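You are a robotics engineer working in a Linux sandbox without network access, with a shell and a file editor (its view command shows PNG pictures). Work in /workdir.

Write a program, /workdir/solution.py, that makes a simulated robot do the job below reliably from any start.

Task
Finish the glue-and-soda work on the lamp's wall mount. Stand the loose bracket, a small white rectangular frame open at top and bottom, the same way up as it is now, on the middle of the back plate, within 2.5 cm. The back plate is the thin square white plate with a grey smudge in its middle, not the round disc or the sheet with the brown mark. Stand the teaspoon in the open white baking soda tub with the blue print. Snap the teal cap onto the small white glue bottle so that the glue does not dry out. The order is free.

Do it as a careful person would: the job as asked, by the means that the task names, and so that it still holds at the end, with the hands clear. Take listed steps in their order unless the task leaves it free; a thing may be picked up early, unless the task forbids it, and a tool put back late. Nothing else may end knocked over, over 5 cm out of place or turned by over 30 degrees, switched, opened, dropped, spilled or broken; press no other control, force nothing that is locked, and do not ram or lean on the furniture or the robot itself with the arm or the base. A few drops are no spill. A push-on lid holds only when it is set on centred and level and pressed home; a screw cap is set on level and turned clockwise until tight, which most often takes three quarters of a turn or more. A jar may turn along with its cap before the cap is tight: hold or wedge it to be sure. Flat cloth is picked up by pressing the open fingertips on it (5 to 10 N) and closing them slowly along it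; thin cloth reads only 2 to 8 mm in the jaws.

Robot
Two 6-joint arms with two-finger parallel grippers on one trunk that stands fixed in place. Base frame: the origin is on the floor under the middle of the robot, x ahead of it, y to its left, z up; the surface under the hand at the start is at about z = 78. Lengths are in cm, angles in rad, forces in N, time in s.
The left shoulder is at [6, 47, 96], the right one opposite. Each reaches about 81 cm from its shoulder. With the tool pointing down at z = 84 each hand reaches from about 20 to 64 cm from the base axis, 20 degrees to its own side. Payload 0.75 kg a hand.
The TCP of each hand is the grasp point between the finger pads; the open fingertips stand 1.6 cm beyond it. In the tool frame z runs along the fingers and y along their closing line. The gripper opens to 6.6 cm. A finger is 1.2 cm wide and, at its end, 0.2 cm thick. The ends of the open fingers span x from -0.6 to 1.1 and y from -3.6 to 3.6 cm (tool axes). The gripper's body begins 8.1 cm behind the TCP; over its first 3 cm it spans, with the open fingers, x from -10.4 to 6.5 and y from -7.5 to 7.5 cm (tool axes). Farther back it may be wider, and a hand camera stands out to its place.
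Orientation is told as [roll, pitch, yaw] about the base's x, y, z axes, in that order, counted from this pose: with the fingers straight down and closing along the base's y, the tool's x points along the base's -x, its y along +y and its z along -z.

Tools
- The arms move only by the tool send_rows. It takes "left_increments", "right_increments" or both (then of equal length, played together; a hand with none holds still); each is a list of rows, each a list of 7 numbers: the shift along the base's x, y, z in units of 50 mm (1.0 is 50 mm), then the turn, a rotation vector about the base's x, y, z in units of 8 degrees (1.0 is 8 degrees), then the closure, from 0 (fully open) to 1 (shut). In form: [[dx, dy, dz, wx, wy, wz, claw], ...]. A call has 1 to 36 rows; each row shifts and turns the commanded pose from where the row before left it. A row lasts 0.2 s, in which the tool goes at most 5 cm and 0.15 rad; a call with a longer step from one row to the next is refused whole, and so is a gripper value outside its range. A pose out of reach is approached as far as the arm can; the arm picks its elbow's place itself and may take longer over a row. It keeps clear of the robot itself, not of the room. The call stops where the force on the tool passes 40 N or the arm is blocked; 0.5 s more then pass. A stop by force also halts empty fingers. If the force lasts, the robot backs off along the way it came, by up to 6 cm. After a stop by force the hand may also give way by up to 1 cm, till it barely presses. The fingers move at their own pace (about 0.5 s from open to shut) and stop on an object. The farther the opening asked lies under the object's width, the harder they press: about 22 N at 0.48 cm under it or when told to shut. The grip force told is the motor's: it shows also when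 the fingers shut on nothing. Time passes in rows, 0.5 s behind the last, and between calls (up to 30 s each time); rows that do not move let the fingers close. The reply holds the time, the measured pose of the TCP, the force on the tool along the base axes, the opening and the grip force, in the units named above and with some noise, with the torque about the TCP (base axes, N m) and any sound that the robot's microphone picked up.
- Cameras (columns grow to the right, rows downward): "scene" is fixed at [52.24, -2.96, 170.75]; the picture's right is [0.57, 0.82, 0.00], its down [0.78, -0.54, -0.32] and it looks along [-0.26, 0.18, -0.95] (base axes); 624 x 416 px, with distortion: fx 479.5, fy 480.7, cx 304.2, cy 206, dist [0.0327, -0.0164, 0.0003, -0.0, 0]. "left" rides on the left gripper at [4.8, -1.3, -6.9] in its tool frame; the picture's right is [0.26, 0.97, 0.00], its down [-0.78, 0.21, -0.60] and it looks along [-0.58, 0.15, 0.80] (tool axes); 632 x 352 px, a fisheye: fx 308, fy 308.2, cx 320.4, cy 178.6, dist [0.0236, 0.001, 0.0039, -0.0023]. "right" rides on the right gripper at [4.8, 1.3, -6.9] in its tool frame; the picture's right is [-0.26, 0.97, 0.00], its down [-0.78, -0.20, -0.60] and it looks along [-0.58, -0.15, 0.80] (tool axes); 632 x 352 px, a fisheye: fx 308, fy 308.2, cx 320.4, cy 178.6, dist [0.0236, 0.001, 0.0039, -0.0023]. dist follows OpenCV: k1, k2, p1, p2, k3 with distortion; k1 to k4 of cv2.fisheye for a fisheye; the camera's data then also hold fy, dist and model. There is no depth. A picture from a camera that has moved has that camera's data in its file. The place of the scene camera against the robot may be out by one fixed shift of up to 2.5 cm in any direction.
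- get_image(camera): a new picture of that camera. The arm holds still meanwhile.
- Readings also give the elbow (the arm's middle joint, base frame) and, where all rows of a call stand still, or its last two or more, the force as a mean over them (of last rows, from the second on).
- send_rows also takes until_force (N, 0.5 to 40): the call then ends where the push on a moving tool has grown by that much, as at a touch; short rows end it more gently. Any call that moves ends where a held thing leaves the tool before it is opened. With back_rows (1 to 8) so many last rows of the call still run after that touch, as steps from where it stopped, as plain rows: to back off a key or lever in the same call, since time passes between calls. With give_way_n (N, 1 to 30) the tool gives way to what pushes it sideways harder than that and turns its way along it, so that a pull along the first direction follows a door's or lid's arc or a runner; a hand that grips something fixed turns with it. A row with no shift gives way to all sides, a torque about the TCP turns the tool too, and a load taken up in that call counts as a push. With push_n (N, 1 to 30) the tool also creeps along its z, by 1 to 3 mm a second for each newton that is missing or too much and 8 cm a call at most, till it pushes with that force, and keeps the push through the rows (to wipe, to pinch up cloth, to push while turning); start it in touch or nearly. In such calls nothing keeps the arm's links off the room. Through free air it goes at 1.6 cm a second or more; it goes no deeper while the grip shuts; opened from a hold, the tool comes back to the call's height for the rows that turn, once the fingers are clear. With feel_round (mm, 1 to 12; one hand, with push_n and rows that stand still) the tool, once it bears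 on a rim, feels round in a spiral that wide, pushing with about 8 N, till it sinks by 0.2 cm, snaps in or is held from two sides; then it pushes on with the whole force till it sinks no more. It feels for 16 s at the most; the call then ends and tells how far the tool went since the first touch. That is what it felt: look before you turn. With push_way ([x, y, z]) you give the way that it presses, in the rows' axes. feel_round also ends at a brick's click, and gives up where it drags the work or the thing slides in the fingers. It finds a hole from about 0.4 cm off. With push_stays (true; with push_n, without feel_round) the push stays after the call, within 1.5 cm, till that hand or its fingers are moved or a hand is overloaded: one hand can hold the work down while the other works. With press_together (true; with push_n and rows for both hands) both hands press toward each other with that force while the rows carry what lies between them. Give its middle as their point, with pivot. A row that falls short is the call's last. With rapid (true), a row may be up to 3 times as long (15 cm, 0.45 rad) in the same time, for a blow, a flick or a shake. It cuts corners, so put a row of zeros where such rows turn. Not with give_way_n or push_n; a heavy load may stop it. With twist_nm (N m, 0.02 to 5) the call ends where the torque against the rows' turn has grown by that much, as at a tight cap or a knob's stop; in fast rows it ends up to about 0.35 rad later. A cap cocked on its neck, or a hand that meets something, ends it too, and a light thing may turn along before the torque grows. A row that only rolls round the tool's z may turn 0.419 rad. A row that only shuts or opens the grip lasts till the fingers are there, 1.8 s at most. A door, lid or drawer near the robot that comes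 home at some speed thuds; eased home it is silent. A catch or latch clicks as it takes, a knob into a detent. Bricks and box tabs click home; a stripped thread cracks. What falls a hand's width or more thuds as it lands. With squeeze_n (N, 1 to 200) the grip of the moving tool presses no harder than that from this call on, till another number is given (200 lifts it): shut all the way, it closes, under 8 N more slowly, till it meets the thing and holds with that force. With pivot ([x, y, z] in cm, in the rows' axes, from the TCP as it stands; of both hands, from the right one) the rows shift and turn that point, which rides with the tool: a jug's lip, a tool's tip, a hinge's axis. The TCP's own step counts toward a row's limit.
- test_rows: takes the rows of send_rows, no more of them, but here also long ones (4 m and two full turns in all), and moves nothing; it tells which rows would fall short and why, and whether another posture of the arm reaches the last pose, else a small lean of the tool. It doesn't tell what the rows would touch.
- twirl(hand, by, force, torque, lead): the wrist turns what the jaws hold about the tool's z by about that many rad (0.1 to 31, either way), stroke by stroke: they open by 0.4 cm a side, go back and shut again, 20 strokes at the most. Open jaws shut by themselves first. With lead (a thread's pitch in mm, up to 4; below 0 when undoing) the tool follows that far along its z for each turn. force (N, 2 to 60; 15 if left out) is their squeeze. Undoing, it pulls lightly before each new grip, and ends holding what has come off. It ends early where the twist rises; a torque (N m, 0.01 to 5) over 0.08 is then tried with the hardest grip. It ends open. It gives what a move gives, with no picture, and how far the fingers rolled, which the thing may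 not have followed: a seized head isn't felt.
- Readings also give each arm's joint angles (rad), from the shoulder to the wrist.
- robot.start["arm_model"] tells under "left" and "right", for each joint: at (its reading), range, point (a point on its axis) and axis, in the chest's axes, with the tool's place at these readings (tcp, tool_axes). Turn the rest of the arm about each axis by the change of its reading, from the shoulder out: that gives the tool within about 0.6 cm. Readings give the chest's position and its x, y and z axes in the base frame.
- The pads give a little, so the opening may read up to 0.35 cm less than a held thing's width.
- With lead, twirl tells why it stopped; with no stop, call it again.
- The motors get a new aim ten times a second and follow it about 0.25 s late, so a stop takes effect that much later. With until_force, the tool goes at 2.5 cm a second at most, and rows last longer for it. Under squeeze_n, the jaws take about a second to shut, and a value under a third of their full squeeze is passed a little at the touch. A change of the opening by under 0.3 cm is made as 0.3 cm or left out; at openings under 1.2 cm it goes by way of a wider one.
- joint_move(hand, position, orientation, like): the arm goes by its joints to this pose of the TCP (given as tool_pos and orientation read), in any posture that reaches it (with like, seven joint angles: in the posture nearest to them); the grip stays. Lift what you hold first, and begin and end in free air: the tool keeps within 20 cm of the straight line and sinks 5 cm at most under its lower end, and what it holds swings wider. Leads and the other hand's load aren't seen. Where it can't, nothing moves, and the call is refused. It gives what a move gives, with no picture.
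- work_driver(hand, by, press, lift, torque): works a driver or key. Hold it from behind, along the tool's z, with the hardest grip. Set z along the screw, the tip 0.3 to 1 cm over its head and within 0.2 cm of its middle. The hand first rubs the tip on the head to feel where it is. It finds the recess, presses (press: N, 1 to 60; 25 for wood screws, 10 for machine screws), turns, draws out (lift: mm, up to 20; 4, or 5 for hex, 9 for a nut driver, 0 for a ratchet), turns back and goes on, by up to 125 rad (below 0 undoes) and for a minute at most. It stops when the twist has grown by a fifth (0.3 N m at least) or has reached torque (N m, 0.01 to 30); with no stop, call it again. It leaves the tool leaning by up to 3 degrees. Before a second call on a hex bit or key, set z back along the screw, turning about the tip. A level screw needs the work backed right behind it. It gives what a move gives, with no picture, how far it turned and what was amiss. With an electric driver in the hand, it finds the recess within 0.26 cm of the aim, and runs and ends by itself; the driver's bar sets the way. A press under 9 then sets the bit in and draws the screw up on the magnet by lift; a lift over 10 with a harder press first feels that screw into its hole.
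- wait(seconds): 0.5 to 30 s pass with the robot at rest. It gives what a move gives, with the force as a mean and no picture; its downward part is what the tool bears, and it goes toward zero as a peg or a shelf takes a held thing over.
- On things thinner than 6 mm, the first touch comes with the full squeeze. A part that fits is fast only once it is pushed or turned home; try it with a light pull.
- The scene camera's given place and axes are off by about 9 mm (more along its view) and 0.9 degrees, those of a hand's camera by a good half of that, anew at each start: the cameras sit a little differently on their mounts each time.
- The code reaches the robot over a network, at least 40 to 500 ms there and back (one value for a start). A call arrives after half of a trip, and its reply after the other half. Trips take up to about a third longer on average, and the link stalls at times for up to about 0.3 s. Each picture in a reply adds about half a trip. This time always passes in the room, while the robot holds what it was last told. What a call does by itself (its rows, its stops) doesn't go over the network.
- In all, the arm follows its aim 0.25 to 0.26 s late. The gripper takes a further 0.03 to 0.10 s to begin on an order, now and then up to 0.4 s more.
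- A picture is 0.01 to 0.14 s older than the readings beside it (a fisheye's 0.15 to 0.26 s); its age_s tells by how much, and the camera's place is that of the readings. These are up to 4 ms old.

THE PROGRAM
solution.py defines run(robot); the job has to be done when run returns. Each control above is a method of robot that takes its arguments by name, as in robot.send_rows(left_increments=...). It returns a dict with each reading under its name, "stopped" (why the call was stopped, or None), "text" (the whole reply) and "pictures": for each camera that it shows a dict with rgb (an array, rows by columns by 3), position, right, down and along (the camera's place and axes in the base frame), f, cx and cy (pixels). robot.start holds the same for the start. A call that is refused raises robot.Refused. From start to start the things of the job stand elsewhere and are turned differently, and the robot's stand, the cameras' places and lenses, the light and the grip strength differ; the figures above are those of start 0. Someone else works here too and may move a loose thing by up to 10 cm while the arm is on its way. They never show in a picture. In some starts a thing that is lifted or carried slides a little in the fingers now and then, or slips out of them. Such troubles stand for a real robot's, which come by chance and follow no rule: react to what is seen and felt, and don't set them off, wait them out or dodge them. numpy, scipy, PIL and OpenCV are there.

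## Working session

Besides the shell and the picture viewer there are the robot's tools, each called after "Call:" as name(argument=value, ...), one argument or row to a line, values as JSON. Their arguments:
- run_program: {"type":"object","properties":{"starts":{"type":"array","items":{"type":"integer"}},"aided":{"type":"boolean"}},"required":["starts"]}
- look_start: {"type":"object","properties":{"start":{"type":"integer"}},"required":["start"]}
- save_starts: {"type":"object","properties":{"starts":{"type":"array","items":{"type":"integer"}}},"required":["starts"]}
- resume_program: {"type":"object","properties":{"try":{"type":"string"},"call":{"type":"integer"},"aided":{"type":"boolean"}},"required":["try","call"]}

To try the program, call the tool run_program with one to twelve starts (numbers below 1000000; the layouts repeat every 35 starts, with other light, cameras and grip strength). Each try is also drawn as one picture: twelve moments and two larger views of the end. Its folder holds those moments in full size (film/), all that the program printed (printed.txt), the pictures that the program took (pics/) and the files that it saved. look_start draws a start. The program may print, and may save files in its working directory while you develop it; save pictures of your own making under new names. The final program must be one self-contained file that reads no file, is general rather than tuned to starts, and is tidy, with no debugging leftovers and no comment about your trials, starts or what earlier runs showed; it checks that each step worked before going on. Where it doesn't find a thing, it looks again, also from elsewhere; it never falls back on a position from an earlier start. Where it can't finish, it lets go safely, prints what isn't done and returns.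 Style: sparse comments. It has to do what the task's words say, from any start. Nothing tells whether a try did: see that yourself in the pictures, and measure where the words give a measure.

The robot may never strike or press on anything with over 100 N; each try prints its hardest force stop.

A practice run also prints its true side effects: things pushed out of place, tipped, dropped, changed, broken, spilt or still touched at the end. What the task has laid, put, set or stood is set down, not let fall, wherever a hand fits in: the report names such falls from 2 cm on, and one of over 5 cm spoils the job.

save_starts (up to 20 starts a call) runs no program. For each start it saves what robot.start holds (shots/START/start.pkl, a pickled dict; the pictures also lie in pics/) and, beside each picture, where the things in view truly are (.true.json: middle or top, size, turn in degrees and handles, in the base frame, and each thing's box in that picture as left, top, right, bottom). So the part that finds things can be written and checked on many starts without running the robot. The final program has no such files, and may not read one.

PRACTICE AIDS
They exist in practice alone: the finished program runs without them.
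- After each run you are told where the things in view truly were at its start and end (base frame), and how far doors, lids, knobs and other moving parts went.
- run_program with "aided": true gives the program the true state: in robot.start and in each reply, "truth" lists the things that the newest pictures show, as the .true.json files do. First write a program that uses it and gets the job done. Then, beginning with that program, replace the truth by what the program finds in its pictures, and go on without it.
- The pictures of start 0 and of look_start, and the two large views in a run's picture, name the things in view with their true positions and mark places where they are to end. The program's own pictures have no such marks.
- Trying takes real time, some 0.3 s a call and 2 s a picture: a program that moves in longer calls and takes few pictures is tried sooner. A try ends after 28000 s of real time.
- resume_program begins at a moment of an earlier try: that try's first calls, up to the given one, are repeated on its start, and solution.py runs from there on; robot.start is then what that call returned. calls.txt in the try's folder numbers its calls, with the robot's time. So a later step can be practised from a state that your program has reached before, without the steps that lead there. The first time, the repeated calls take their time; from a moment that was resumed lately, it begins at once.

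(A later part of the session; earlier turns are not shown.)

```bash
cd /workdir; ls; ls runs | tail -8; cat mk.sh; cat runs/029_start195/out.txt | cut -c1-200 | head -80
```

```text
dev
mk.sh
pics
runs
shots
solution.py
src
src_bak_021
src_bak_022
start0
028_start221
028_start228
028_start235
028_start238
028_start242
029_start140
029_start184
029_start195
cd /workdir; cat src/[a-y]_*.py > dev/clean.py; cat dev/clean.py $1 dev/tail.py > solution.py; python3 -c "import ast;ast.parse(open('solution.py').read())"
#1 l n=15 [ 29.82  52.07 105.77] w 6.59 F [12.2  1.   6.3]   err [-0.18  0.07  0.77] 1.1
#2 r n=17 [ 29.93 -51.9  105.89] w 6.59 F [12.  -0.3  7.8]   err [-0.07  0.1   0.89] 1.4
#3 LOOK scene 
HUNT plate [39.17 29.81 78.  ] [38.4, 28.8, 78.1]
HUNT tub [57.85 -7.83 78.  ] [57.4, -9.0, 81.5]
HUNT bracket [44.44 20.12 78.  ] [43.8, 18.7, 80.0]
HUNT spoon [ 40.33 -15.07  78.  ] [39.8, -16.6, 78.7]
HUNT bottle [26.73  2.1  78.  ] [26.1, 0.9, 82.3]
HUNT cap [33.71  6.11 78.  ] None
PLAN bracket left hold 0 [-0.61  0.81  1.33  0.    1.   -0.61] tool z [ 0.  0. -1.] x [-1.  0.  0.]
#4 l n=0 [ 29.67  52.07 105.67] w 0.0 F [8.1 3.2 3.4]   
#6 l n=0 [ 29.66  52.06 105.69] w 6.59 F [ 2.2 -1.7 -3.4]   
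#8 l n=13 [37.71 35.78 97.3 ] w 6.59 F [-13.7   5.7  -4.2]   err [ 0.05  0.09 -0.8 ] 1.5
#9 LOOK left  +pla 0.71/0.9/7 ?tub -0.14/0.5/5 +bra 0.59/1.0/1 +cap 0.38/0.3/3
#10 l n=16 [38.12 18.06 99.75] w 6.59 F [-13.1  11.8  -6.2]   err [-0.02 -0.12 -0.22] 2.9
#11 LOOK left  +pla 0.85/1.0/5 +tub 0.58/0.4/7 +bra 0.78/1.0/2
#12 l n=5 [32.07 28.2  98.77] w 6.59 F [10.9 -9.   3.4]   err [0.17 0.09 0.61] 1.0
#13 LOOK left  +pla 0.87/1.0/1 +tub 0.35/0.3/2 +bra 0.69/0.5/1
#14 l n=4 [36.72 19.92 99.38] w 6.59 F [-13.1  12.7  -5.8]   err [-0.17  0.04 -0.64] 0.9
#15 LOOK left  +pla 0.87/1.0/0 +bra 0.76/1.0/0
#16 l n=0 [36.74 19.91 99.43] w 5.8 F [-6.8  6.4 -1.3]   
#17 l n=4 [43.42 19.9  89.55] w 5.8 F [-14.5  10.1  -0.3]   err [ 0.09  0.13 -0.25] 0.3
#18 LOOK left  +pla 0.87/0.6/0 +bra 0.79/0.9/0
#19 l n=4 [43.09 19.87 85.93] w 5.8 F [ 3.2 -1.5  5.6]   err [-0.22  0.09  0.14] 0.5
#20 LOOK left  +pla 0.88/0.6/1 -bra -0.03/1.0/0
      TRUE MOVE bracket ([43.8, 18.7, 80.0], 0) -> [47.5, 9.5, 80.0] 0 hand [43.11 19.93 85.97]

SETBACK #20 the bracket is not where it was expected
#21 l n=5 [42.92 19.97 90.08] w 5.8 F [-2.7  2.1 -9.7]   err [-0.18  0.05 -0.39] 0.5
#22 l n=14 [ 30.21  51.68 106.51] w 5.8 F [13.4  0.8  6. ]   err [ 0.24 -0.28  1.54] 1.5
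#23 LOOK scene  +pla 0.88/1.0/0 +tub 0.67/1.0/0 +spo 0.57/1.0/0 +bot 0.48/1.0/0 +cap 0.71/1.0/0
HUNT bracket [46.69 10.55 78.  ] [47.5, 9.5, 80.0]
PLAN bracket left hold 0 [-0.8   0.94  1.11  0.24  0.93 -0.97] tool z [ 0.26  0.01 -0.97] x [-0.96 -0.05 -0.26]
#24 l n=8 [33.3  34.08 97.31] w 5.8 F [ 2.1 -0.5  8.2]   err [ 0.1   0.13 -0.79] 0.4
#25 l n=0 [33.24 34.05 97.17] w 6.59 F [-0.6  1.7  3.3]   
#26 LOOK left  +pla 0.87/1.0/1 +tub 0.41/0.4/6 +bra 0.61/0.7/0
#27 l n=7 [39.93 17.31 98.09] w 6.59 F [-12.2  11.8  -4.1]   err [-0.12 -0.01 -0.44] 0.8
#28 LOOK left  +tub 0.58/0.8/1 +bra 0.71/1.0/2 -spo 0.15/0.3/2 +bot 0.29/0.4/1 +cap 0.75/1.0/3
#29 l n=0 [39.85 17.14 98.29] w 5.8 F [-9.1  7.9 -3. ]   
#30 l n=8 [44.76 10.94 89.2 ] w 5.8 F [-13.1  15.    0.1]   err [-0.01  0.33 -0.28] 1.9
#31 LOOK left  +pla 0.77/0.5/1 +tub 0.60/0.4/8 +bra 0.77/0.9/1
#32 l n=4 [45.49 10.51 85.93] w 5.8 F [ 2.9 -3.4  5.1]   err [-0.3  -0.07  0.21] 0.7
#33 LOOK left  +pla 0.50/0.3/0 +tub 0.43/0.3/6 +bra 0.73/1.0/2
#34 l n=3 [46.19 10.61 83.7 ] w 5.8 F [-15.6  16.4   1.2]   err [-0.11  0.03 -0.08] 0.3
#35 LOOK left  +bra 0.70/1.0/2
#36 l n=2 [46.59 10.65 82.28] w 5.8 F [-12.7  12.    2.8]   err [-0.08  0.04 -0.05] 0.1
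#37 LOOK left  +bra 0.67/1.0/1
#38 l n=1 [46.87 10.66 81.45] w 5.8 F [-15.   13.2   3.1]   err [-0.03  0.04 -0.02] 0.2
#39 l n=1 [47.23 10.7  80.99] w 5.8 F [-10.9  11.    3.4]   err [0.17 0.07 0.11] 0.4
#40 l n=0 [47.32 10.62 81.02] w 3.92 F [-4.8  4.1  3.3]   
#41 l n=5 [47.1  10.71 83.39] w 3.92 F [-2.7  1.8 -9.3]   err [-0.23  0.09 -0.61] 1.4
#42 LOOK left  +braH 0.57/0.7/0
      held bracket est [46.55 10.71 82.42] tilt 0.9 true [47.3, 9.6, 82.4] 1 | relerr [0.22 0.15 0.01] true [  8.9 -19.2   4.3] tgt tilt 0
#43 l n=17 [48.88 14.62 87.12] w 3.92 F [0.7 0.5 4.3]   err [ 0.07 -0.29  0.7 ] 2.8
#44 l n=5 [48.75 15.19 83.44] w 3.92 F [-6.1 12.1  5.6]   err [ 0.01  0.3  -0.01] 0.1
#45 l n=0 [48.72 15.14 83.42] w 6.59 F [-7.8 14.1  5.5]   
#46 l n=10 [45.63 13.26 91.46] w 6.59 F [ 6.5 -8.4 -7.7]   err [ 0.14 -0.13 -0.54] 0.4

SETBACK #46 the bracket tumbled
#47 l n=2 [45.52 13.13 93.95] w 6.59 F [-0.9  4.2 -9.1]   err [-0.11 -0.13  0.12] 0.3
#48 l n=17 [ 30.44  51.66 106.61] w 6.59 F [12.6  0.9  5.2]   err [ 0.44 -0.34  1.61] 2.3
#49 LOOK scene  +pla 0.87/1.0/0 +tub 0.67/1.0/0 +spo 0.56/1.0/0 +bot 0.47/1.0/0 +cap 0.71/1.0/0
HUNT bracket [50.7  17.79 78.  ] [51.5, 16.5, 80.0]
#50 l n=15 [38.62 14.89 95.58] w 6.59 F [-5.8  8.6  0.6]   err [-0.03  0.33 -1.16] 1.5
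#51 LOOK left  +pla 0.87/1.0/1 +tub 0.67/0.7/1
HUNT bracket [50.51 17.68 78.  ] [51.5, 16.5, 80.0]
PLAN bracket left hold 0 [-0.59  1.01  0.96  0.    1.18  0.76] tool z [ 0.  0. -1.] x [-0.21  0.98  0.  ]
#52 l n=5 [32.19 26.69 98.78] w 6.59 F [ 11.8 -11.    2.2]   err [-0.06  0.    0.66] 0.7
#53 LOOK left  +pla 0.87/1.0/0 +bra 0.75/0.5/1
#54 l n=6 [41.21 17.75 97.85] w 6.59 F [-13.5  13.2  -5.4]   err [ 0.08  0.02 -0.81] 1.0
#55 LOOK left  +pla 0.85/0.6/0 +tub 0.56/0.6/1 +bra 0.76/1.0/0
#56 l n=0 [41.29 17.69 97.81] w 5.8 F [-4.7  5.5 -1. ]   
#57 l n=13 [50.11 17.63 89.55] w 5.8 F [-22.8  12.9  -2.2]   err [-0.49  0.24 -0.31] 2.6
#58 LOOK left  +tub 0.62/0.6/8 +bra 0.77/1.0/2 +bot 0.26/0.3/2 +cap 0.79/1.0/1
#59 l n=4 [50.69 17.33 85.78] w 5.8 F [ 7.5 -4.8  4.5]   err [ 0.1  -0.1  -0.01] 0.5
#60 LOOK left  +tub 0.54/0.4/6 +bra 0.76/1.0/1 +cap 0.74/0.5/1
#61 l n=2 [50.67 17.53 84.  ] w 5.8 F [ 4.5 -4.7  5.4]   err [0.06 0.07 0.21] 0.4
#62 LOOK left  +tub 0.42/0.3/3 +bra 0.72/1.0/2
#63 l n=2 [50.43 17.54 82.24] w 5.8 F [ 3.1 -1.4  4.4]   err [-0.17  0.07 -0.04] 0.5
#64 LOOK left  +bra 0.67/1.0/1
```

```bash
cd /workdir; cat src/a_geometry.py src/b_shapes.py
```

```text
"""Stands the bracket on the back plate, snaps the cap on the glue bottle and stands the spoon in the soda tub.

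Things are found by fitting their outlines to the pictures. One Kalman filter holds their poses together with the
errors of the arms and cameras. Lengths are in cm, angles in rad, poses are 4 x 4 matrices.
"""
import cv2
import numpy as np
from scipy.spatial import cKDTree
from scipy.spatial.transform import Rotation

TABLE = 78.0
DEG = np.pi / 180
X, Y, Z = np.eye(3)
DOWN = np.diag([-1.0, 1.0, -1.0, 1.0])
PAD, TIP = 0.38, 1.5  # the middle of the finger pads along the tool's x, and the fingertips along its z


# Geometry

def norm(v):
    return np.linalg.norm(v, axis=-1)


def unit(v):
    return v / np.maximum(norm(v), 1e-9)[..., None]


def shift(p):
    p = np.asarray(p, float)
    pose = np.tile(np.eye(4), p.shape[:-1] + (1, 1))
    pose[..., :3, 3] = p
    return pose


def turn(axis, angle):
    angle = np.asarray(angle, float)
    i, j = (axis + 1) % 3, (axis + 2) % 3
    pose = np.tile(np.eye(4), angle.shape + (1, 1))
    pose[..., i, i] = pose[..., j, j] = np.cos(angle)
    pose[..., j, i], pose[..., i, j] = np.sin(angle), -np.sin(angle)
    return pose


def motion(twist):
    pose = shift(twist[..., :3])
    pose[..., :3, :3] = Rotation.from_rotvec(twist[..., 3:]).as_matrix()
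    return pose


def twist_of(pose):
    return np.concatenate([pose[..., :3, 3], Rotation.from_matrix(pose[..., :3, :3]).as_rotvec()], -1)


def inv(pose):
    return np.linalg.inv(pose)


def difference(goal, start):
    """The shift and the turn about the base's axes that lead from one pose to another."""
    return np.concatenate([(goal - start)[..., :3, 3], twist_of(goal @ inv(start))[..., 3:]], -1)


def adjoint(pose):
    axes = pose[:3, :3]
    return np.block([[axes, np.cross(pose[:3, 3], axes.T).T], [np.zeros((3, 3)), axes]])


def apply(pose, points):
    return points @ np.swapaxes(pose[..., :3, :3], -1, -2) + pose[..., None, :3, 3]


def grid(*values):
    return np.stack(np.meshgrid(*values, indexing='ij'), -1).reshape(-1, len(values)).astype(float)


def circle(radius, z, count=12):
    angle = np.arange(count) * 2 * np.pi / count
    return np.c_[radius * np.cos(angle), radius * np.sin(angle), np.full(count, z)]


def line(corners, step=0.3):
    """Rows of point and direction along a polyline."""
    corners = np.array(corners, float)
    legs = np.diff(corners, axis=0)
    ends = np.r_[0, np.cumsum(norm(legs))]
    count = max(2, int(ends[-1] / step))
    along = (np.arange(count) + 0.5) / count * ends[-1]
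    leg = np.searchsorted(ends, along) - 1
    return np.c_[corners[leg] + unit(legs[leg]) * (along - ends[leg])[:, None], unit(legs[leg])]


def crease(edge, left, right, eye):
    """The part of an edge between two faces that is on the silhouette."""
    sight = eye - edge[:, :3]
    side = 1.0 * ((sight * left).sum(1) > 0) - ((sight * right).sum(1) > 0)
    return np.c_[edge[:, :3], edge[:, 3:] * side[:, None]][side != 0]


def pointing(point, yaw, tilt):
    """Tool poses with level jaws; the tilt swings the fingers from straight down toward the yaw."""
    return shift(point) @ turn(2, yaw) @ turn(1, -tilt) @ DOWN


def bearing(v):
    return np.arctan2(v[1], v[0])


# Shapes. An outline runs anticlockwise as seen from the eye, the hull bounds a thing, the cloud covers its surface
# and the core shows its colour. A tint is how the tones of a picture change on leaving a thing of that colour.

TINTS = {'white': (-0.4, 1.6, 0), 'teal': (-0.6, 0, 1), 'grey': (0, 1.8, 0), 'black': (2, 0, 0)}


class Shape:
    round, rests = False, [np.eye(4)]  # the ways it can rest on the table, the usual one first


class Lathe(Shape):
    round = True

    def __init__(self, colour, core, step, profile, may_lie=False):
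        self.colour, self.core, self.step, self.profile = colour, core, step, np.array(profile, float)
        if may_lie:
            self.rests = [np.eye(4), shift(profile[1][0] * Z) @ turn(1, np.pi / 2)]
        self.hull = np.vstack([circle(r, z) for r, z in profile[1:-1]])
        self.side = line([(r, 0, z) for r, z in profile], step)
        wall = line([(r, 0, z) for r, z in profile[1:-1]], 0.5)[:, [0, 2]]
        self.cloud = np.vstack([circle(r, z, 1 + int(11 * r)) for r, z in [*wall, profile[-2]]])

    def outline(self, eye):
        r, _, z, dr, _, dz = self.side.T
        reach = (r * dz - dr * (z - eye[2])) / (dz * np.hypot(*eye[:2]) + 1e-9)
        grazed = np.abs(reach) < 1
        r, z, dr, dz = (np.tile(v[grazed], 2) for v in (r, z, dr, dz))
        angle = np.arctan2(eye[1], eye[0]) + np.outer([1, -1], np.arccos(reach[grazed])).ravel()
        out = np.c_[np.cos(angle), np.sin(angle), 0 * angle]
        points = out * r[:, None] + np.outer(z, Z)
        parts = [np.c_[points, unit(np.cross(eye - points, out * dz[:, None] - np.outer(dr, Z)))]]
        legs = np.diff(self.profile, axis=0)
        for (r, z), below, above in zip(self.profile[1:], legs, legs[1:]):
            if below[0] * above[1] > below[1] * above[0]:
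                out = circle(1, 0, max(8, int(2 * np.pi * r / self.step)))
                faces = [out * leg[1] - Z * leg[0] for leg in (above, below)]
                parts.append(crease(np.c_[out * r + Z * z, np.cross(Z, out)], *faces, eye))
        edge = np.vstack(parts)
        rays = edge[:, None, :3] + unit(eye - edge[:, :3])[:, None] * np.arange(0.2, 9, 0.15)[:, None]
        radius = np.interp(rays[..., 2], self.profile[1:-1, 1], self.profile[1:-1, 0], left=0, right=0)
        return edge[(norm(rays[..., :2]) > radius - 0.01).all(1)]


class Plate(Shape):
    colour = 'white'
    hull = grid([-5, 5], [-5.3, 5.3], [0, 0.2])
    rim = line(hull[[1, 5, 7, 3, 1]], 0.4)
    core, cloud = circle(4, 0.2), grid(np.linspace(-5, 5, 8), np.linspace(-5.3, 5.3, 8), [0])

    def outline(self, eye):
        return self.rim


class Bracket(Shape):
    """A frame with a flat top rim and an arch cut from the foot of each long wall."""
    colour = 'white'
    rests = [np.eye(4), shift(2 * Z) @ turn(0, np.pi / 2)]
    hull = grid([-3.5, 3.5], [-2, 2], [0, 4])
    opening = line(hull[[1, 3, 7, 5, 1]] * [0.915, 0.85, 1], 0.4)
    core = line(hull[[1, 3, 7, 5, 1]] * [0.96, 0.93, 1], 1.5)[:, :3]

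    def __init__(self):
        self.edges = []
        corners = self.hull[[0, 4, 6, 2, 0]]
        self.cloud = np.vstack([line(corners + z * Z, 0.6)[:, :3] for z in np.linspace(0, 4, 7)])
        for a, b in zip(corners, corners[1:]):
            face = np.cross(unit(b - a), Z)
            foot = np.linspace(b, a, 9)
            foot[:, 2] = np.sqrt(4.45 ** 2 - foot[:, 0] ** 2) - 2.75
            self.edges += [(line([a + 4 * Z, b + 4 * Z]), Z, face), (line(foot), -Z, face),
                           (line([b, b + 4 * Z]), face, unit(b - a))]

    def outline(self, eye):
        return np.vstack([crease(*edge, eye) for edge in self.edges] + [self.opening] * int(eye[2] > 4))


class Spoon(Shape):
    """The bowl points along x. Each station has its x, half width, top and depth."""
    colour = 'grey'
    rests = [np.eye(4), shift(1.46 * Z) @ turn(0, np.pi) @ turn(1, -0.067)]
    STATIONS = [(-7, 0.15, 0.12, 0.12), (-6.7, 0.42, 0.12, 0.12), (-5.8, 0.48, 0.12, 0.12), (-4, 0.42, 0.27, 0.16),
                (-2, 0.33, 0.65, 0.18), (0, 0.26, 1.05, 0.2), (1.7, 0.2, 1.35, 0.22), (2.45, 0.25, 1.3, 0.25),
                (2.8, 0.8, 1.28, 0.55), (3.5, 1.27, 1.23, 0.95), (4.6, 1.45, 1.16, 1.12), (5.7, 1.27, 1.09, 0.9),
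                (6.5, 0.85, 1.03, 0.5), (6.95, 0.28, 1.0, 0.12)]

    def __init__(self, count=None):
        arc = circle(1, 0)[:7]
        self.sections = np.array([np.c_[np.full(7, x), half * arc[:, 0], top - depth * arc[:, 1]]
                                  for x, half, top, depth in self.STATIONS[:count]])
        self.hull = np.vstack(self.sections[:, ::3])
        self.core, self.cloud = self.sections[2:-1, 0] * [1, 0, 1], self.outline(99 * Z)[::2, :3]

    @staticmethod
    def handle(x):
        return x, 0, max(0.15, 0.96 + 0.2 * x)

    def outline(self, eye):
        across = (self.sections * np.cross(eye - self.sections[:, :1], X)).sum(-1)
        rows = np.arange(len(across))
        ring = np.vstack([self.sections[rows, across.argmin(1)], self.sections[rows, across.argmax(1)][::-1]])
        return line(np.vstack([ring, ring[0]]))


class Fingers(Shape):
    colour = 'black'

    def __init__(self, width):
        self.width = width
        finger = np.vstack([grid(np.linspace(-0.12 - 0.34 * back, 0.88 + 0.21 * back, 3),
                                 width / 2 + np.array([0, 0.04 + 0.42 * back]), [1.45 - back])
                            for back in (0, 0.6, 1.3, 2, 3, 4, 5, 6.2, 7.5)])
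        knuckle = circle(1.5, 0)[:, [0, 2, 1]] + (0.85, width / 2, -4.7)
        knuckle = np.vstack([knuckle + y * Y for y in (0.3, 1.8, 3.3)])
        self.solids = [part * [1, side, 1] for side in (1, -1) for part in (finger, knuckle)]

    def outline(self, eye):
        corners = np.array([(1.49, 1.28, -1.5), (0.88, 0.04, 1.45), (-0.12, 0, 1.45), (-1.46, 0.35, -2.5)])
        edge = line(corners[:4 if self.width > 1 else 2] + Y * self.width / 2, 0.22)
        return np.vstack([edge, edge * [1, -1, 1, -1, 1, -1]])


SHAPES = {
    'plate': Plate(),
    'tub': Lathe('grey', circle(2.5, 4), 0.35, [(0, 0), (3.8, 0), (4.12, 5.5), (4.22, 6.85), (0, 6.85)]),
    'bracket': Bracket(),
    'spoon': Spoon(),
    'bottle': Lathe('grey', circle(0.8, 4), 0.18,
                    [(0, 0), (1.27, 0), (1.42, 0.12), (1.42, 4.43), (1.29, 4.92), (0.95, 5.3), (0.79, 5.4),
                     (0.8, 6.15), (0.35, 6.38), (0.09, 8.6), (0, 8.6)]),
    'cap': Lathe('teal', np.outer([1.2, 1.8, 2.4], Z), 0.12,
                 [(0, 0), (0.58, 0), (0.5, 2.54), (0.34, 2.8), (0, 2.8)], may_lie=True),
}
```

```bash
cd /workdir; cat src/c_view.py src/d_arm.py
```

```text
# Pictures

def sample(image, pixels):
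    flat = pixels.reshape(-1, pixels.shape[-2], 2).astype(np.float32)
    return cv2.remap(image, flat, None, cv2.INTER_LINEAR).reshape(pixels.shape[:-1] + image.shape[2:])


def blurred(image, sigma):
    return cv2.GaussianBlur(image, (0, 0), sigma)


def ramp(value, zero, one):
    return np.clip((value - zero) / (one - zero), 0, 1)


class View:
    """One picture. Poses given to it are in the camera's frame."""

    def __init__(self, picture):
        self.focal = np.array([picture['f'], picture['fy']])
        self.centre = np.array([picture['cx'], picture['cy']])
        self.dist, self.fisheye = picture['dist'], picture['model'] == 'fisheye'
        self.pose = shift(picture['position'])
        self.pose[:3, :3] = Rotation.from_matrix(np.c_[picture['right'], picture['down'], picture['along']]).as_matrix()
        red, green, blue = cv2.split(np.log(blurred(picture['rgb'].astype(np.float32), 0.7) + 20))
        self.tones = np.dstack([(red + green + blue) / 3, 3 * (red - blue), 3 * (red - green)])
        across, down = (cv2.Sobel(blurred(self.tones, 0.7), -1, *way) / 8 for way in ((1, 0), (0, 1)))
        xx, xy, yy = (across * across).sum(2), (across * down).sum(2), (down * down).sum(2)
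        self.grain = np.dstack([xx - yy, 2 * xy]) / (xx + yy + 0.035 ** 2)[..., None]
        self.free = np.pad(np.ones(np.subtract(red.shape, 6), np.float32), 3)
        self.pixels = np.dstack(np.indices(red.shape)[::-1])
        if self.fisheye:
            self.free[norm((self.pixels - self.centre) / self.focal) > 1.06] = 0
        self.cache, self.colours = {}, {}

    def project(self, points):
        off_axis = np.hypot(points[..., 0], points[..., 1]) + 1e-9
        if self.fisheye:
            ray, terms = np.arctan2(off_axis, points[..., 2]), self.dist[::-1]
        else:
            ray, terms = off_axis / points[..., 2], [self.dist[i] for i in (4, 1, 0)]
        ray = ray * np.polyval([*terms, 1], ray * ray)
        return points[..., :2] * (ray / off_axis)[..., None] * self.focal + self.centre

    def trace(self, poses, edge):
        """Pixels and outward normals of an outline."""
        pixels = self.project(apply(poses, edge[:, :3]))
        ahead = unit(self.project(apply(poses, edge[:, :3] + 0.01 * edge[:, 3:])) - pixels)
        return pixels, ahead[..., ::-1] * [-1, 1]

    def without(self, solids, margin=3):
        """The mask of usable pixels, less those that convex solids cover."""
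        free = self.free.copy()
        for points in solids:
            hull = cv2.convexHull(np.round(self.project(points)).astype(np.int32))
            cv2.fillConvexPoly(free, hull, 0)
            cv2.polylines(free, [hull], True, 0, 2 * margin)
        return free

    def match(self, shape, poses, edge, free, blur):
        """How well the outline lies on the picture at each pose (1 is ideal), and how much of it is in sight."""
        if blur not in self.cache:
            self.cache[blur] = blurred(self.grain, blur) * max(1, blur / 2), blurred(self.tones, blur / 2)
        grain, tones = self.cache[blur]
        pixels, normal = self.trace(poses, edge)
        nx, ny = normal[..., 0], normal[..., 1]
        lined = (sample(grain, pixels) * np.stack([nx * nx - ny * ny, 2 * nx * ny], -1)).sum(-1)
        step = sample(tones, pixels + (1 + blur) * normal) - sample(tones, pixels - (0.5 + blur) * normal)
        seen = sample(free, pixels)
        contrast = np.tanh(np.maximum(step @ TINTS[shape.colour], -0.15) + 1.2 * np.abs(step[..., 0]))
        score = ((lined + contrast) * seen).sum(-1) / np.maximum(2 * seen.sum(-1), len(edge))
        size = self.focal[0] * norm(np.ptp(edge[:, :3], axis=0)) / norm(poses[..., :3, 3])
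        side_on = ramp(norm(np.ptp(pixels, axis=-2)) / size, 0.2, 0.5)
        return score * side_on, seen.mean(-1)

    def edges(self, shape, pixels, normal, reach):
        """Distance to the likeliest edge along each normal, and its strength."""
        offsets = np.arange(-reach - 1, reach + 1.01, 0.5)
        profile = sample(self.tones, pixels[:, None] + offsets[:, None] * normal[:, None])
        slope, offsets = profile[:, 2:] - profile[:, :-2], offsets[1:-1]
        strength = norm(slope) * (0.7 + 0.3 * np.tanh(3 * unit(slope) @ unit(np.array(TINTS[shape.colour]))))
        best = (strength * np.exp(-0.5 * (offsets / reach) ** 2))[:, 1:-1].argmax(1) + 1
        before, peak, after = (strength[np.arange(len(best)), best + i] for i in (-1, 0, 1))
        between = np.clip(0.5 * (before - after) / np.minimum(before - 2 * peak + after, -1e-6), -1, 1)
        return offsets[best] + 0.5 * between, peak

    def snap(self, shape, pose, spread, error, free):
        """Draws the outline onto the edges, starting at pose @ motion(error), under a prior of covariance spread."""
        swell = 0
        for reach in (5, 4, 3, 2.5, 2, 1.5, 1.5):
            now = pose @ motion(error)
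            edge = shape.outline(inv(now)[:3, 3])
            pixels, normal = self.trace(now, edge)
            seen = sample(free, pixels) > 0.5
            if seen.sum() < 10:
                return None
            points, pixels, normal = edge[seen, :3], pixels[seen], normal[seen]
            gap, strength = self.edges(shape, pixels, normal, reach)
            nudged = self.project(apply(pose @ motion(error + 1e-4 * np.eye(6)), points))
            slopes = ((nudged - pixels) * normal).sum(-1).T / 1e-4
            gap = gap + slopes @ error
            for _ in range(4):
                weight = np.minimum(strength / 0.07, 1) / (1 + ((gap - slopes @ error - swell) / (reach / 2)) ** 2) ** 2
                weight *= 2 * min(1, 30 / len(points))
                share = weight / (weight.sum() + 0.5 ** -2)  # blur may swell or shrink the whole outline a little
                weighted = (slopes - share @ slopes).T * weight
                information, pull = weighted @ slopes, weighted @ gap
                error = np.linalg.solve(np.eye(6) + spread @ information, spread @ pull)
                swell = share @ (gap - slopes @ error)
        now = pose @ motion(error)
        score, seen = self.match(shape, now, edge, free, 0.5)
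        return Fit(now, score, seen, information, pull, error @ np.linalg.solve(spread + 1e-9 * np.eye(6), error))

    def track(self, shape, pose, spread, free):
        """The best fit near an expected pose."""
        edge = shape.outline(inv(pose)[:3, 3])
        if len(edge) < 10 or pose[2, 3] < 0.3 * norm(pose[:3, 3]):
            return None
        sparse = edge[::1 + len(edge) // 70]
        values, axes = np.linalg.eigh(spread)
        errors = SCATTER @ (axes * np.sqrt(np.maximum(values, 0))).T
        pixels = self.project(apply(pose @ motion(errors[:100]), sparse[::4, :3]))
        blur = int(np.clip(norm(pixels.std(0)).mean() / 5, 1, 4))
        errors = errors[:200 * blur * blur]
        poses = pose @ motion(errors)
        scores = self.match(shape, poses, sparse, free, blur)[0] - 0.004 * norm(SCATTER[:len(errors)]) ** 2
        pixels, fits = self.project(apply(poses, sparse[::4, :3])), []
        for _ in range(1 + blur):
            best = scores.argmax()
            fits.append(self.snap(shape, pose, spread, errors[best], free))
            scores[norm(pixels - pixels[best]).mean(1) < 2 * blur] = -9
        fit = max(filter(None, fits), key=lambda fit: fit.score - 0.004 * fit.surprise, default=None)
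        if fit and fit.seen > 0.22:
            doubt = 0.004 * fit.surprise + 0.04 * blur + 0.15 * blur * max(0, 0.7 - fit.seen)
            fit.merit = (fit.score - doubt) * (fit.surprise < 30)
            return fit
        return None

    def classify(self, table, free):
        """Tells the colours of things from that of the bare table, which varies smoothly with the light."""
        pixels = self.project(apply(table, grid(np.arange(24, 76), np.arange(-50, 51), [0])))
        pixels = pixels[sample(free, pixels) > 0.5]
        scaled = (self.pixels - pixels.mean(0)) / pixels.std(0)
        terms = np.polynomial.polynomial.polyvander2d(scaled[..., 0], scaled[..., 1], [3, 3])
        tones = self.tones - np.median(sample(self.tones, pixels), 0)
        column, row = pixels.astype(int).T
        basis, values, factors = terms[row, column], tones[row, column], np.zeros((16, 3))
        for scale in (0.3, 0.25, 0.2, 0.15, 0.15, 0.1, 0.1):
            weighted = basis.T / (1 + (norm(values - basis @ factors) / scale) ** 2) ** 2
            factors = np.linalg.solve(weighted @ basis + np.eye(16), weighted @ values)
        light, warm, red = cv2.split((tones - terms @ factors).astype(np.float32))
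        bare = ramp(warm, -0.35, -0.15) * ramp(light, 0.25, 0.12) * ramp(light, -1, -0.7) * ramp(red, -0.5, -0.25)
        self.colours = {'bare': bare,
                        'grey': 1 - bare * ramp(light, -0.3, -0.1),
                        'white': (1 - bare) * ramp(light, -0.35, 0),
                        'teal': ramp(red - warm / 2, -0.1, -0.4) * (warm < 0)}

    def likeness(self, shape, poses, edge):
        """Whether the core has the thing's colour and bare table lies round it, from 0 to 1."""
        if not self.colours:
            return 0.7
        pixels, normal = self.trace(poses, edge)
        around = pixels + normal * 1.2 * self.focal[0] / norm(poses[..., :3, 3])[..., None, None]
        core = sample(self.colours[shape.colour], self.project(apply(poses, shape.core)))
        return (core.mean(-1) + sample(self.colours['bare'], around).mean(-1) ** 2) / 2

    def hunt(self, shape, table, rest, area, free):
        """Fits of a thing resting anywhere in an area (x from, to, y from, to) of the table, the best first."""
        step = 0.4 if norm(np.ptp(shape.hull[:, :2], axis=0)) < 5 else 0.7
        tile = grid(*[np.arange(step / 2, 8, step) - 4] * 2, [0])
        rests = turn(2, np.arange(0, 1 if shape.round and rest[2, 2] > 0.9 else 360, 10) * DEG) @ rest
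        found = []
        for middle in grid(np.arange(area[0] + 4, area[1] + 4, 8), np.arange(area[2] + 4, area[3] + 4, 8), [0]):
            blur = int(np.clip(0.5 + 0.4 * self.focal[0] / norm(apply(table, middle[None])[0]), 2, 5))
            for rest in rests:
                poses = table @ shift(middle + tile) @ rest
                core = self.project(apply(poses, shape.core))
                poses = poses[(sample(self.colours.get(shape.colour, free), core) * sample(free, core)).mean(1) > 0.15]
                edge = shape.outline(inv(table @ shift(middle) @ rest)[:3, 3]) if len(poses) else []
                if len(edge):
                    edge = edge[::1 + len(edge) // 36]
                    scores = self.match(shape, poses, edge, free, blur)[0] + self.likeness(shape, poses, edge)
                    found.append((scores.max(), poses[scores.argmax()]))
        fits, tried = [], []
        for _, pose in sorted(found, key=lambda item: -item[0]):
            if len(tried) < 20 and sum(norm(pose[:3, 3] - other[:3, 3]) < 3 for other in tried) < 4:
                tried.append(pose)
                axes = np.kron(np.eye(2), (inv(pose) @ table)[:3, :3])
                spread = axes @ np.diag([1, 1, 0.8, 0.02, 0.02, 0.15]) ** 2 @ axes.T
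                fit = self.snap(shape, pose, spread, np.zeros(6), free)
                if fit:
                    alike = self.likeness(shape, fit.pose, shape.outline(inv(fit.pose)[:3, 3]))
                    fit.merit = (fit.score + alike) * (0.25 + 0.25 * fit.seen)
                    fits.append(fit)
        return sorted(fits, key=lambda fit: -fit.merit)


class Fit:
    def __init__(self, pose, score, seen, information, pull, surprise):
        self.pose, self.score, self.seen = pose, score, seen
        self.information, self.pull, self.surprise = information, pull, surprise
        self.merit = score


SCATTER = np.vstack([np.zeros(6), 1.4 * np.random.default_rng(0).standard_normal((3200, 6))])


# The robot

class Setback(Exception):
    """A step did not go as planned; the job starts again from a fresh look."""


class Belief:
    """Kalman filter over named errors of six numbers each."""

    def __init__(self, names):
        self.block = {name: slice(6 * i, 6 * i + 6) for i, name in enumerate(names)}
        self.mean, self.cov = np.zeros(6 * len(names)), np.zeros((6 * len(names),) * 2)

    def __getitem__(self, name):
        return self.mean[self.block[name]]

    def widen(self, name, sigma, frame=np.eye(4)):
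        block, scaled = self.block[name], adjoint(frame) * sigma
        self.cov[block, block] += scaled @ scaled.T

    def reset(self, name, sigma, frame=np.eye(4), keep=0.0):
        block = self.block[name]
        self.mean[block] *= keep
        self.cov[block] *= keep
        self.cov[:, block] *= keep
        self.widen(name, np.sqrt(1 - keep ** 2) * np.array(sigma), frame)

    def tie(self, name, slopes):
        """Lets an error share in others."""
        mix = np.eye(len(self.mean))
        mix[self.block[name]] += slopes
        self.cov = mix @ self.cov @ mix.T

    def attach(self, frame, name, offset=np.eye(4)):
        """A frame is a pose and its slopes against all errors. Returns one fixed to it up to the named error."""
        pose, slopes = frame[0] @ offset @ motion(self[name]), frame[1].copy()
        slopes[:, self.block[name]] += adjoint(pose)
        return pose, slopes

    def origin(self):
        return np.eye(4), np.zeros((6, len(self.mean)))

    def update(self, slopes, spread, fit):
        gain = self.cov @ slopes.T @ inv(np.eye(6) + fit.information @ spread)
        self.mean += gain @ fit.pull
        self.cov -= gain @ fit.information @ slopes @ self.cov
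        self.cov = (self.cov + self.cov.T) / 2


class Arm:
    LOW = np.array([-2.6, -1.55, 0.55, -2.85, 0.22, -2.85])
    HIGH = np.array([2.6, 1.36, 2.8, 2.85, 2.08, 2.85])
    SLACK = np.array([0.003, 0.017, 0.005, 0.004, 0.004, 0.003])  # how far friction lets each joint trail
    BODY = np.vstack([np.c_[grid(np.linspace(-8.9, 5, 7), np.linspace(-6, 6, 6), [-9.6]), np.full(42, 1.5)],
                      np.c_[grid(np.linspace(-7.4, 3.5, 4), [-4.5, 0, 4.5], [-13]), np.full(12, 3.0)],
                      [(0, 0, -17, 4.5), (4.8, 0, -8.2, 2.5)]])

    def __init__(self, robot, side, belief):
        self.robot, self.side, self.belief = robot, side, belief
        model = robot.start['arm_model'][side]
        points = np.vstack([np.array(model['point'])[1:6:2], model['tcp']])
        self.shoulder, self.lengths = points[0] + robot.start['chest position'], norm(np.diff(points, axis=0))
        self.claw, self.slack, self.sounds = 0.0, np.zeros(6), ''
        self.joints, self.load, self.practised = None, None, False
        belief.reset((side, 'joints'), np.array([0.8, 0.8, 0.8, 2.3, 1.6, 2.8]) * DEG)
        belief.reset((side, 'mount'), [0.6, 0.6, 0.6, 0.008, 0.008, 0.008])
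        self.read(robot.start)
        self.lens = View(robot.start['pictures'][side])
        self.mount = inv(self.links(self.joints)[2]) @ self.lens.pose

    def links(self, joints):
        """Poses of the elbow, the wrist and the tool."""
        q, reach = np.moveaxis(joints, -1, 0), shift(np.outer(self.lengths, Z))
        elbow = shift(self.shoulder) @ turn(2, q[0]) @ turn(1, q[1]) @ reach[0]
        wrist = elbow @ turn(1, q[2]) @ reach[1]
        return elbow, wrist, wrist @ turn(2, q[3]) @ turn(1, q[4]) @ turn(2, q[5]) @ reach[2]

    def angles(self, tool):
        upper, fore, hand = self.lengths
        wrist = tool[..., :3, 3] - hand * tool[..., :3, 2] - self.shoulder
        span = norm(wrist)
        bend = np.arccos(np.clip((span ** 2 - upper ** 2 - fore ** 2) / (2 * upper * fore), -1, 1))
        waist = np.arctan2(wrist[..., 1], wrist[..., 0])
        lean = np.arccos(wrist[..., 2] / span) - np.arctan2(fore * np.sin(bend), upper + fore * np.cos(bend))
        rest = turn(1, -lean - bend) @ turn(2, -waist) @ tool
        return np.stack([waist, lean, bend, np.arctan2(rest[..., 1, 2], rest[..., 0, 2]),
                         np.arccos(np.clip(rest[..., 2, 2], -1, 1)),
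                         np.arctan2(rest[..., 2, 1], -rest[..., 2, 0])], -1)

    def frame(self):
        """Where the tool truly is, as far as is known."""
        joints = self.joints + self.belief[self.side, 'joints']
        pose, slopes = self.links(joints)[2], self.belief.origin()[1]
        nudged = self.links(joints + 1e-5 * np.eye(6))[2]
        slopes[:, self.belief.block[self.side, 'joints']] = twist_of(nudged @ inv(pose)).T / 1e-5
        return self.belief.attach((pose, slopes), (self.side, 'drift'))

    @property
    def pose(self):
        return self.frame()[0]

    def solve(self, goal):
        """The true joint angles that bring the tool to a goal."""
        return self.angles(goal @ inv(motion(self.belief[self.side, 'drift'])))

    def strain(self, goals):
        joints = self.solve(goals)
        margin = np.minimum(joints - self.LOW, self.HIGH - joints)
        cost = 6 * (np.maximum(0.35 - margin, 0) ** 2).sum(-1) + 0.03 * (joints[..., [3, 5]] ** 2).sum(-1)
        cost += 2 * ramp(joints[..., 2], 1, 0.55) ** 2  # in a stretched arm, friction reads as a large force
        return np.where(margin.min(-1) > 0, cost, np.inf)

    def balls(self, joints, width):
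        """Centres and radii of balls that fill the forearm and the gripper."""
        _, wrist, tool = self.links(joints)
        fingers = np.vstack(Fingers(width).solids)
        forearm = apply(wrist, np.outer(np.arange(0, -25, -5), Z))
        centres = np.concatenate([forearm, apply(tool, self.BODY[:, :3]), apply(tool, fingers)], -2)
        return centres, np.r_[np.full(5, 5.0), self.BODY[:, 3], np.zeros(len(fingers))]

    def solids(self):
        """Convex parts that cover the arm, the fingers first."""
        elbow, wrist, _ = self.links(self.joints)
        hand = Fingers(self.width).solids + [grid([-10.5, 6.5], [-7.5, 7.5], [-8, -18])]
        corners = np.array([self.shoulder, elbow[:3, 3], wrist[:3, 3]])[:, None] + grid(*[[-4.5, 4.5]] * 3)
        return [apply(self.pose, part) for part in hand] + [np.vstack(corners[:2]), np.vstack(corners[1:])]

    def sees(self, tools, points, width):
        """The share of some points that the hand's camera would see from each pose."""
        free = self.lens.without([apply(inv(self.mount), part) for part in Fingers(width).solids])
        return sample(free, self.lens.project(apply(inv(tools @ self.mount), points))).mean(-1)

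    def locate(self, tool):
        joints = self.angles(tool)
        keep = 0 if self.joints is None else np.exp(-np.abs(joints - self.joints).sum())
        self.belief.reset((self.side, 'drift'), [0.15, 0.15, 0.15, 0.005, 0.005, 0.005], keep=keep)
        self.joints = joints

    def read(self, reply):
        self.reply, self.width = reply, reply[self.side + '_width']
        self.force = np.array(reply[self.side + '_ft_force'])
        self.sounds += str(reply.get('heard') or '')
        tool = shift(reply[self.side + '_tool_pos'])
        tool[:3, :3] = Rotation.from_euler('xyz', reply[self.side + '_orientation']).as_matrix()
        self.locate(tool @ DOWN)

    def play(self, steps, rests=1, **options):
        """Plays steps of the tool; tells whether they ran to their end."""
        steps = np.vstack([np.reshape(steps, (-1, 6)), np.zeros((rests, 6))])
        rows = np.c_[steps[:, :3] / 5, steps[:, 3:] / (8 * DEG), np.full(len(steps), self.claw)]
        for part in np.array_split(rows, 1 + (len(rows) - 1) // 36):
            self.read(self.robot.send_rows(**{self.side + '_increments': part.tolist()}, **options))
            if self.load and (self.width < self.load.girth or 'left the tool' in str(self.reply['stopped'])):
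                thing = self.load
                thing.put(thing.pose, np.zeros(6))
                thing.fallen = True
                thing.miss('slipped out of the fingers')
            if self.reply['stopped']:
                return False
        return True

    def follow(self, route, pace=4.0):
        """Moves along a dense route of true joint angles, gently at its ends, and takes up the joints' slack."""
        def steps(joints):
            tools = self.links(joints - self.belief[self.side, 'joints'])[2]
            return difference(tools[1:], tools[:-1])

        aims = [route[0] + self.slack]
        for before, after in zip(route, route[1:]):
            self.slack = np.clip(self.slack + 5 * (after - before), -self.SLACK, self.SLACK)
            aims.append(after + self.slack)
        fine = steps(np.array(aims))
        effort = np.r_[0, np.cumsum(np.maximum(norm(fine[:, :3]) / pace, norm(fine[:, 3:]) / 0.14) + 1e-9)]
        time = np.linspace(0, 1, 1 + int(np.ceil(1.3 * effort[-1])))
        marks = effort[-1] * (time - 0.25 * np.sin(2 * np.pi * time) / (2 * np.pi))
        if not self.play(steps(np.stack([np.interp(marks, effort, aim) for aim in np.transpose(aims)], 1))):
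            raise Setback(f"the {self.side} arm was stopped: {self.reply['stopped']}")

    def route(self, goal, lift=0.0):
        """From here to a goal by the joints, with the shoulder raised in between."""
        start, end = self.solve(self.pose), np.clip(self.solve(goal), self.LOW - 0.1, self.HIGH + 0.1)
        up = lift * np.eye(6)[1]
        return np.vstack([np.linspace(start, start - up, 5)[:-1], np.linspace(start - up, end - up, 25),
                          np.linspace(end - up, end, 5)[1:]])

    def move(self, goal, pace=4.0):
        self.follow(self.route(goal), pace)

    def grip(self, width, squeeze=200):
        self.claw = float(np.clip(1 - width / 6.6, 0, 1))
        self.play([], rests=7, squeeze_n=squeeze)
```

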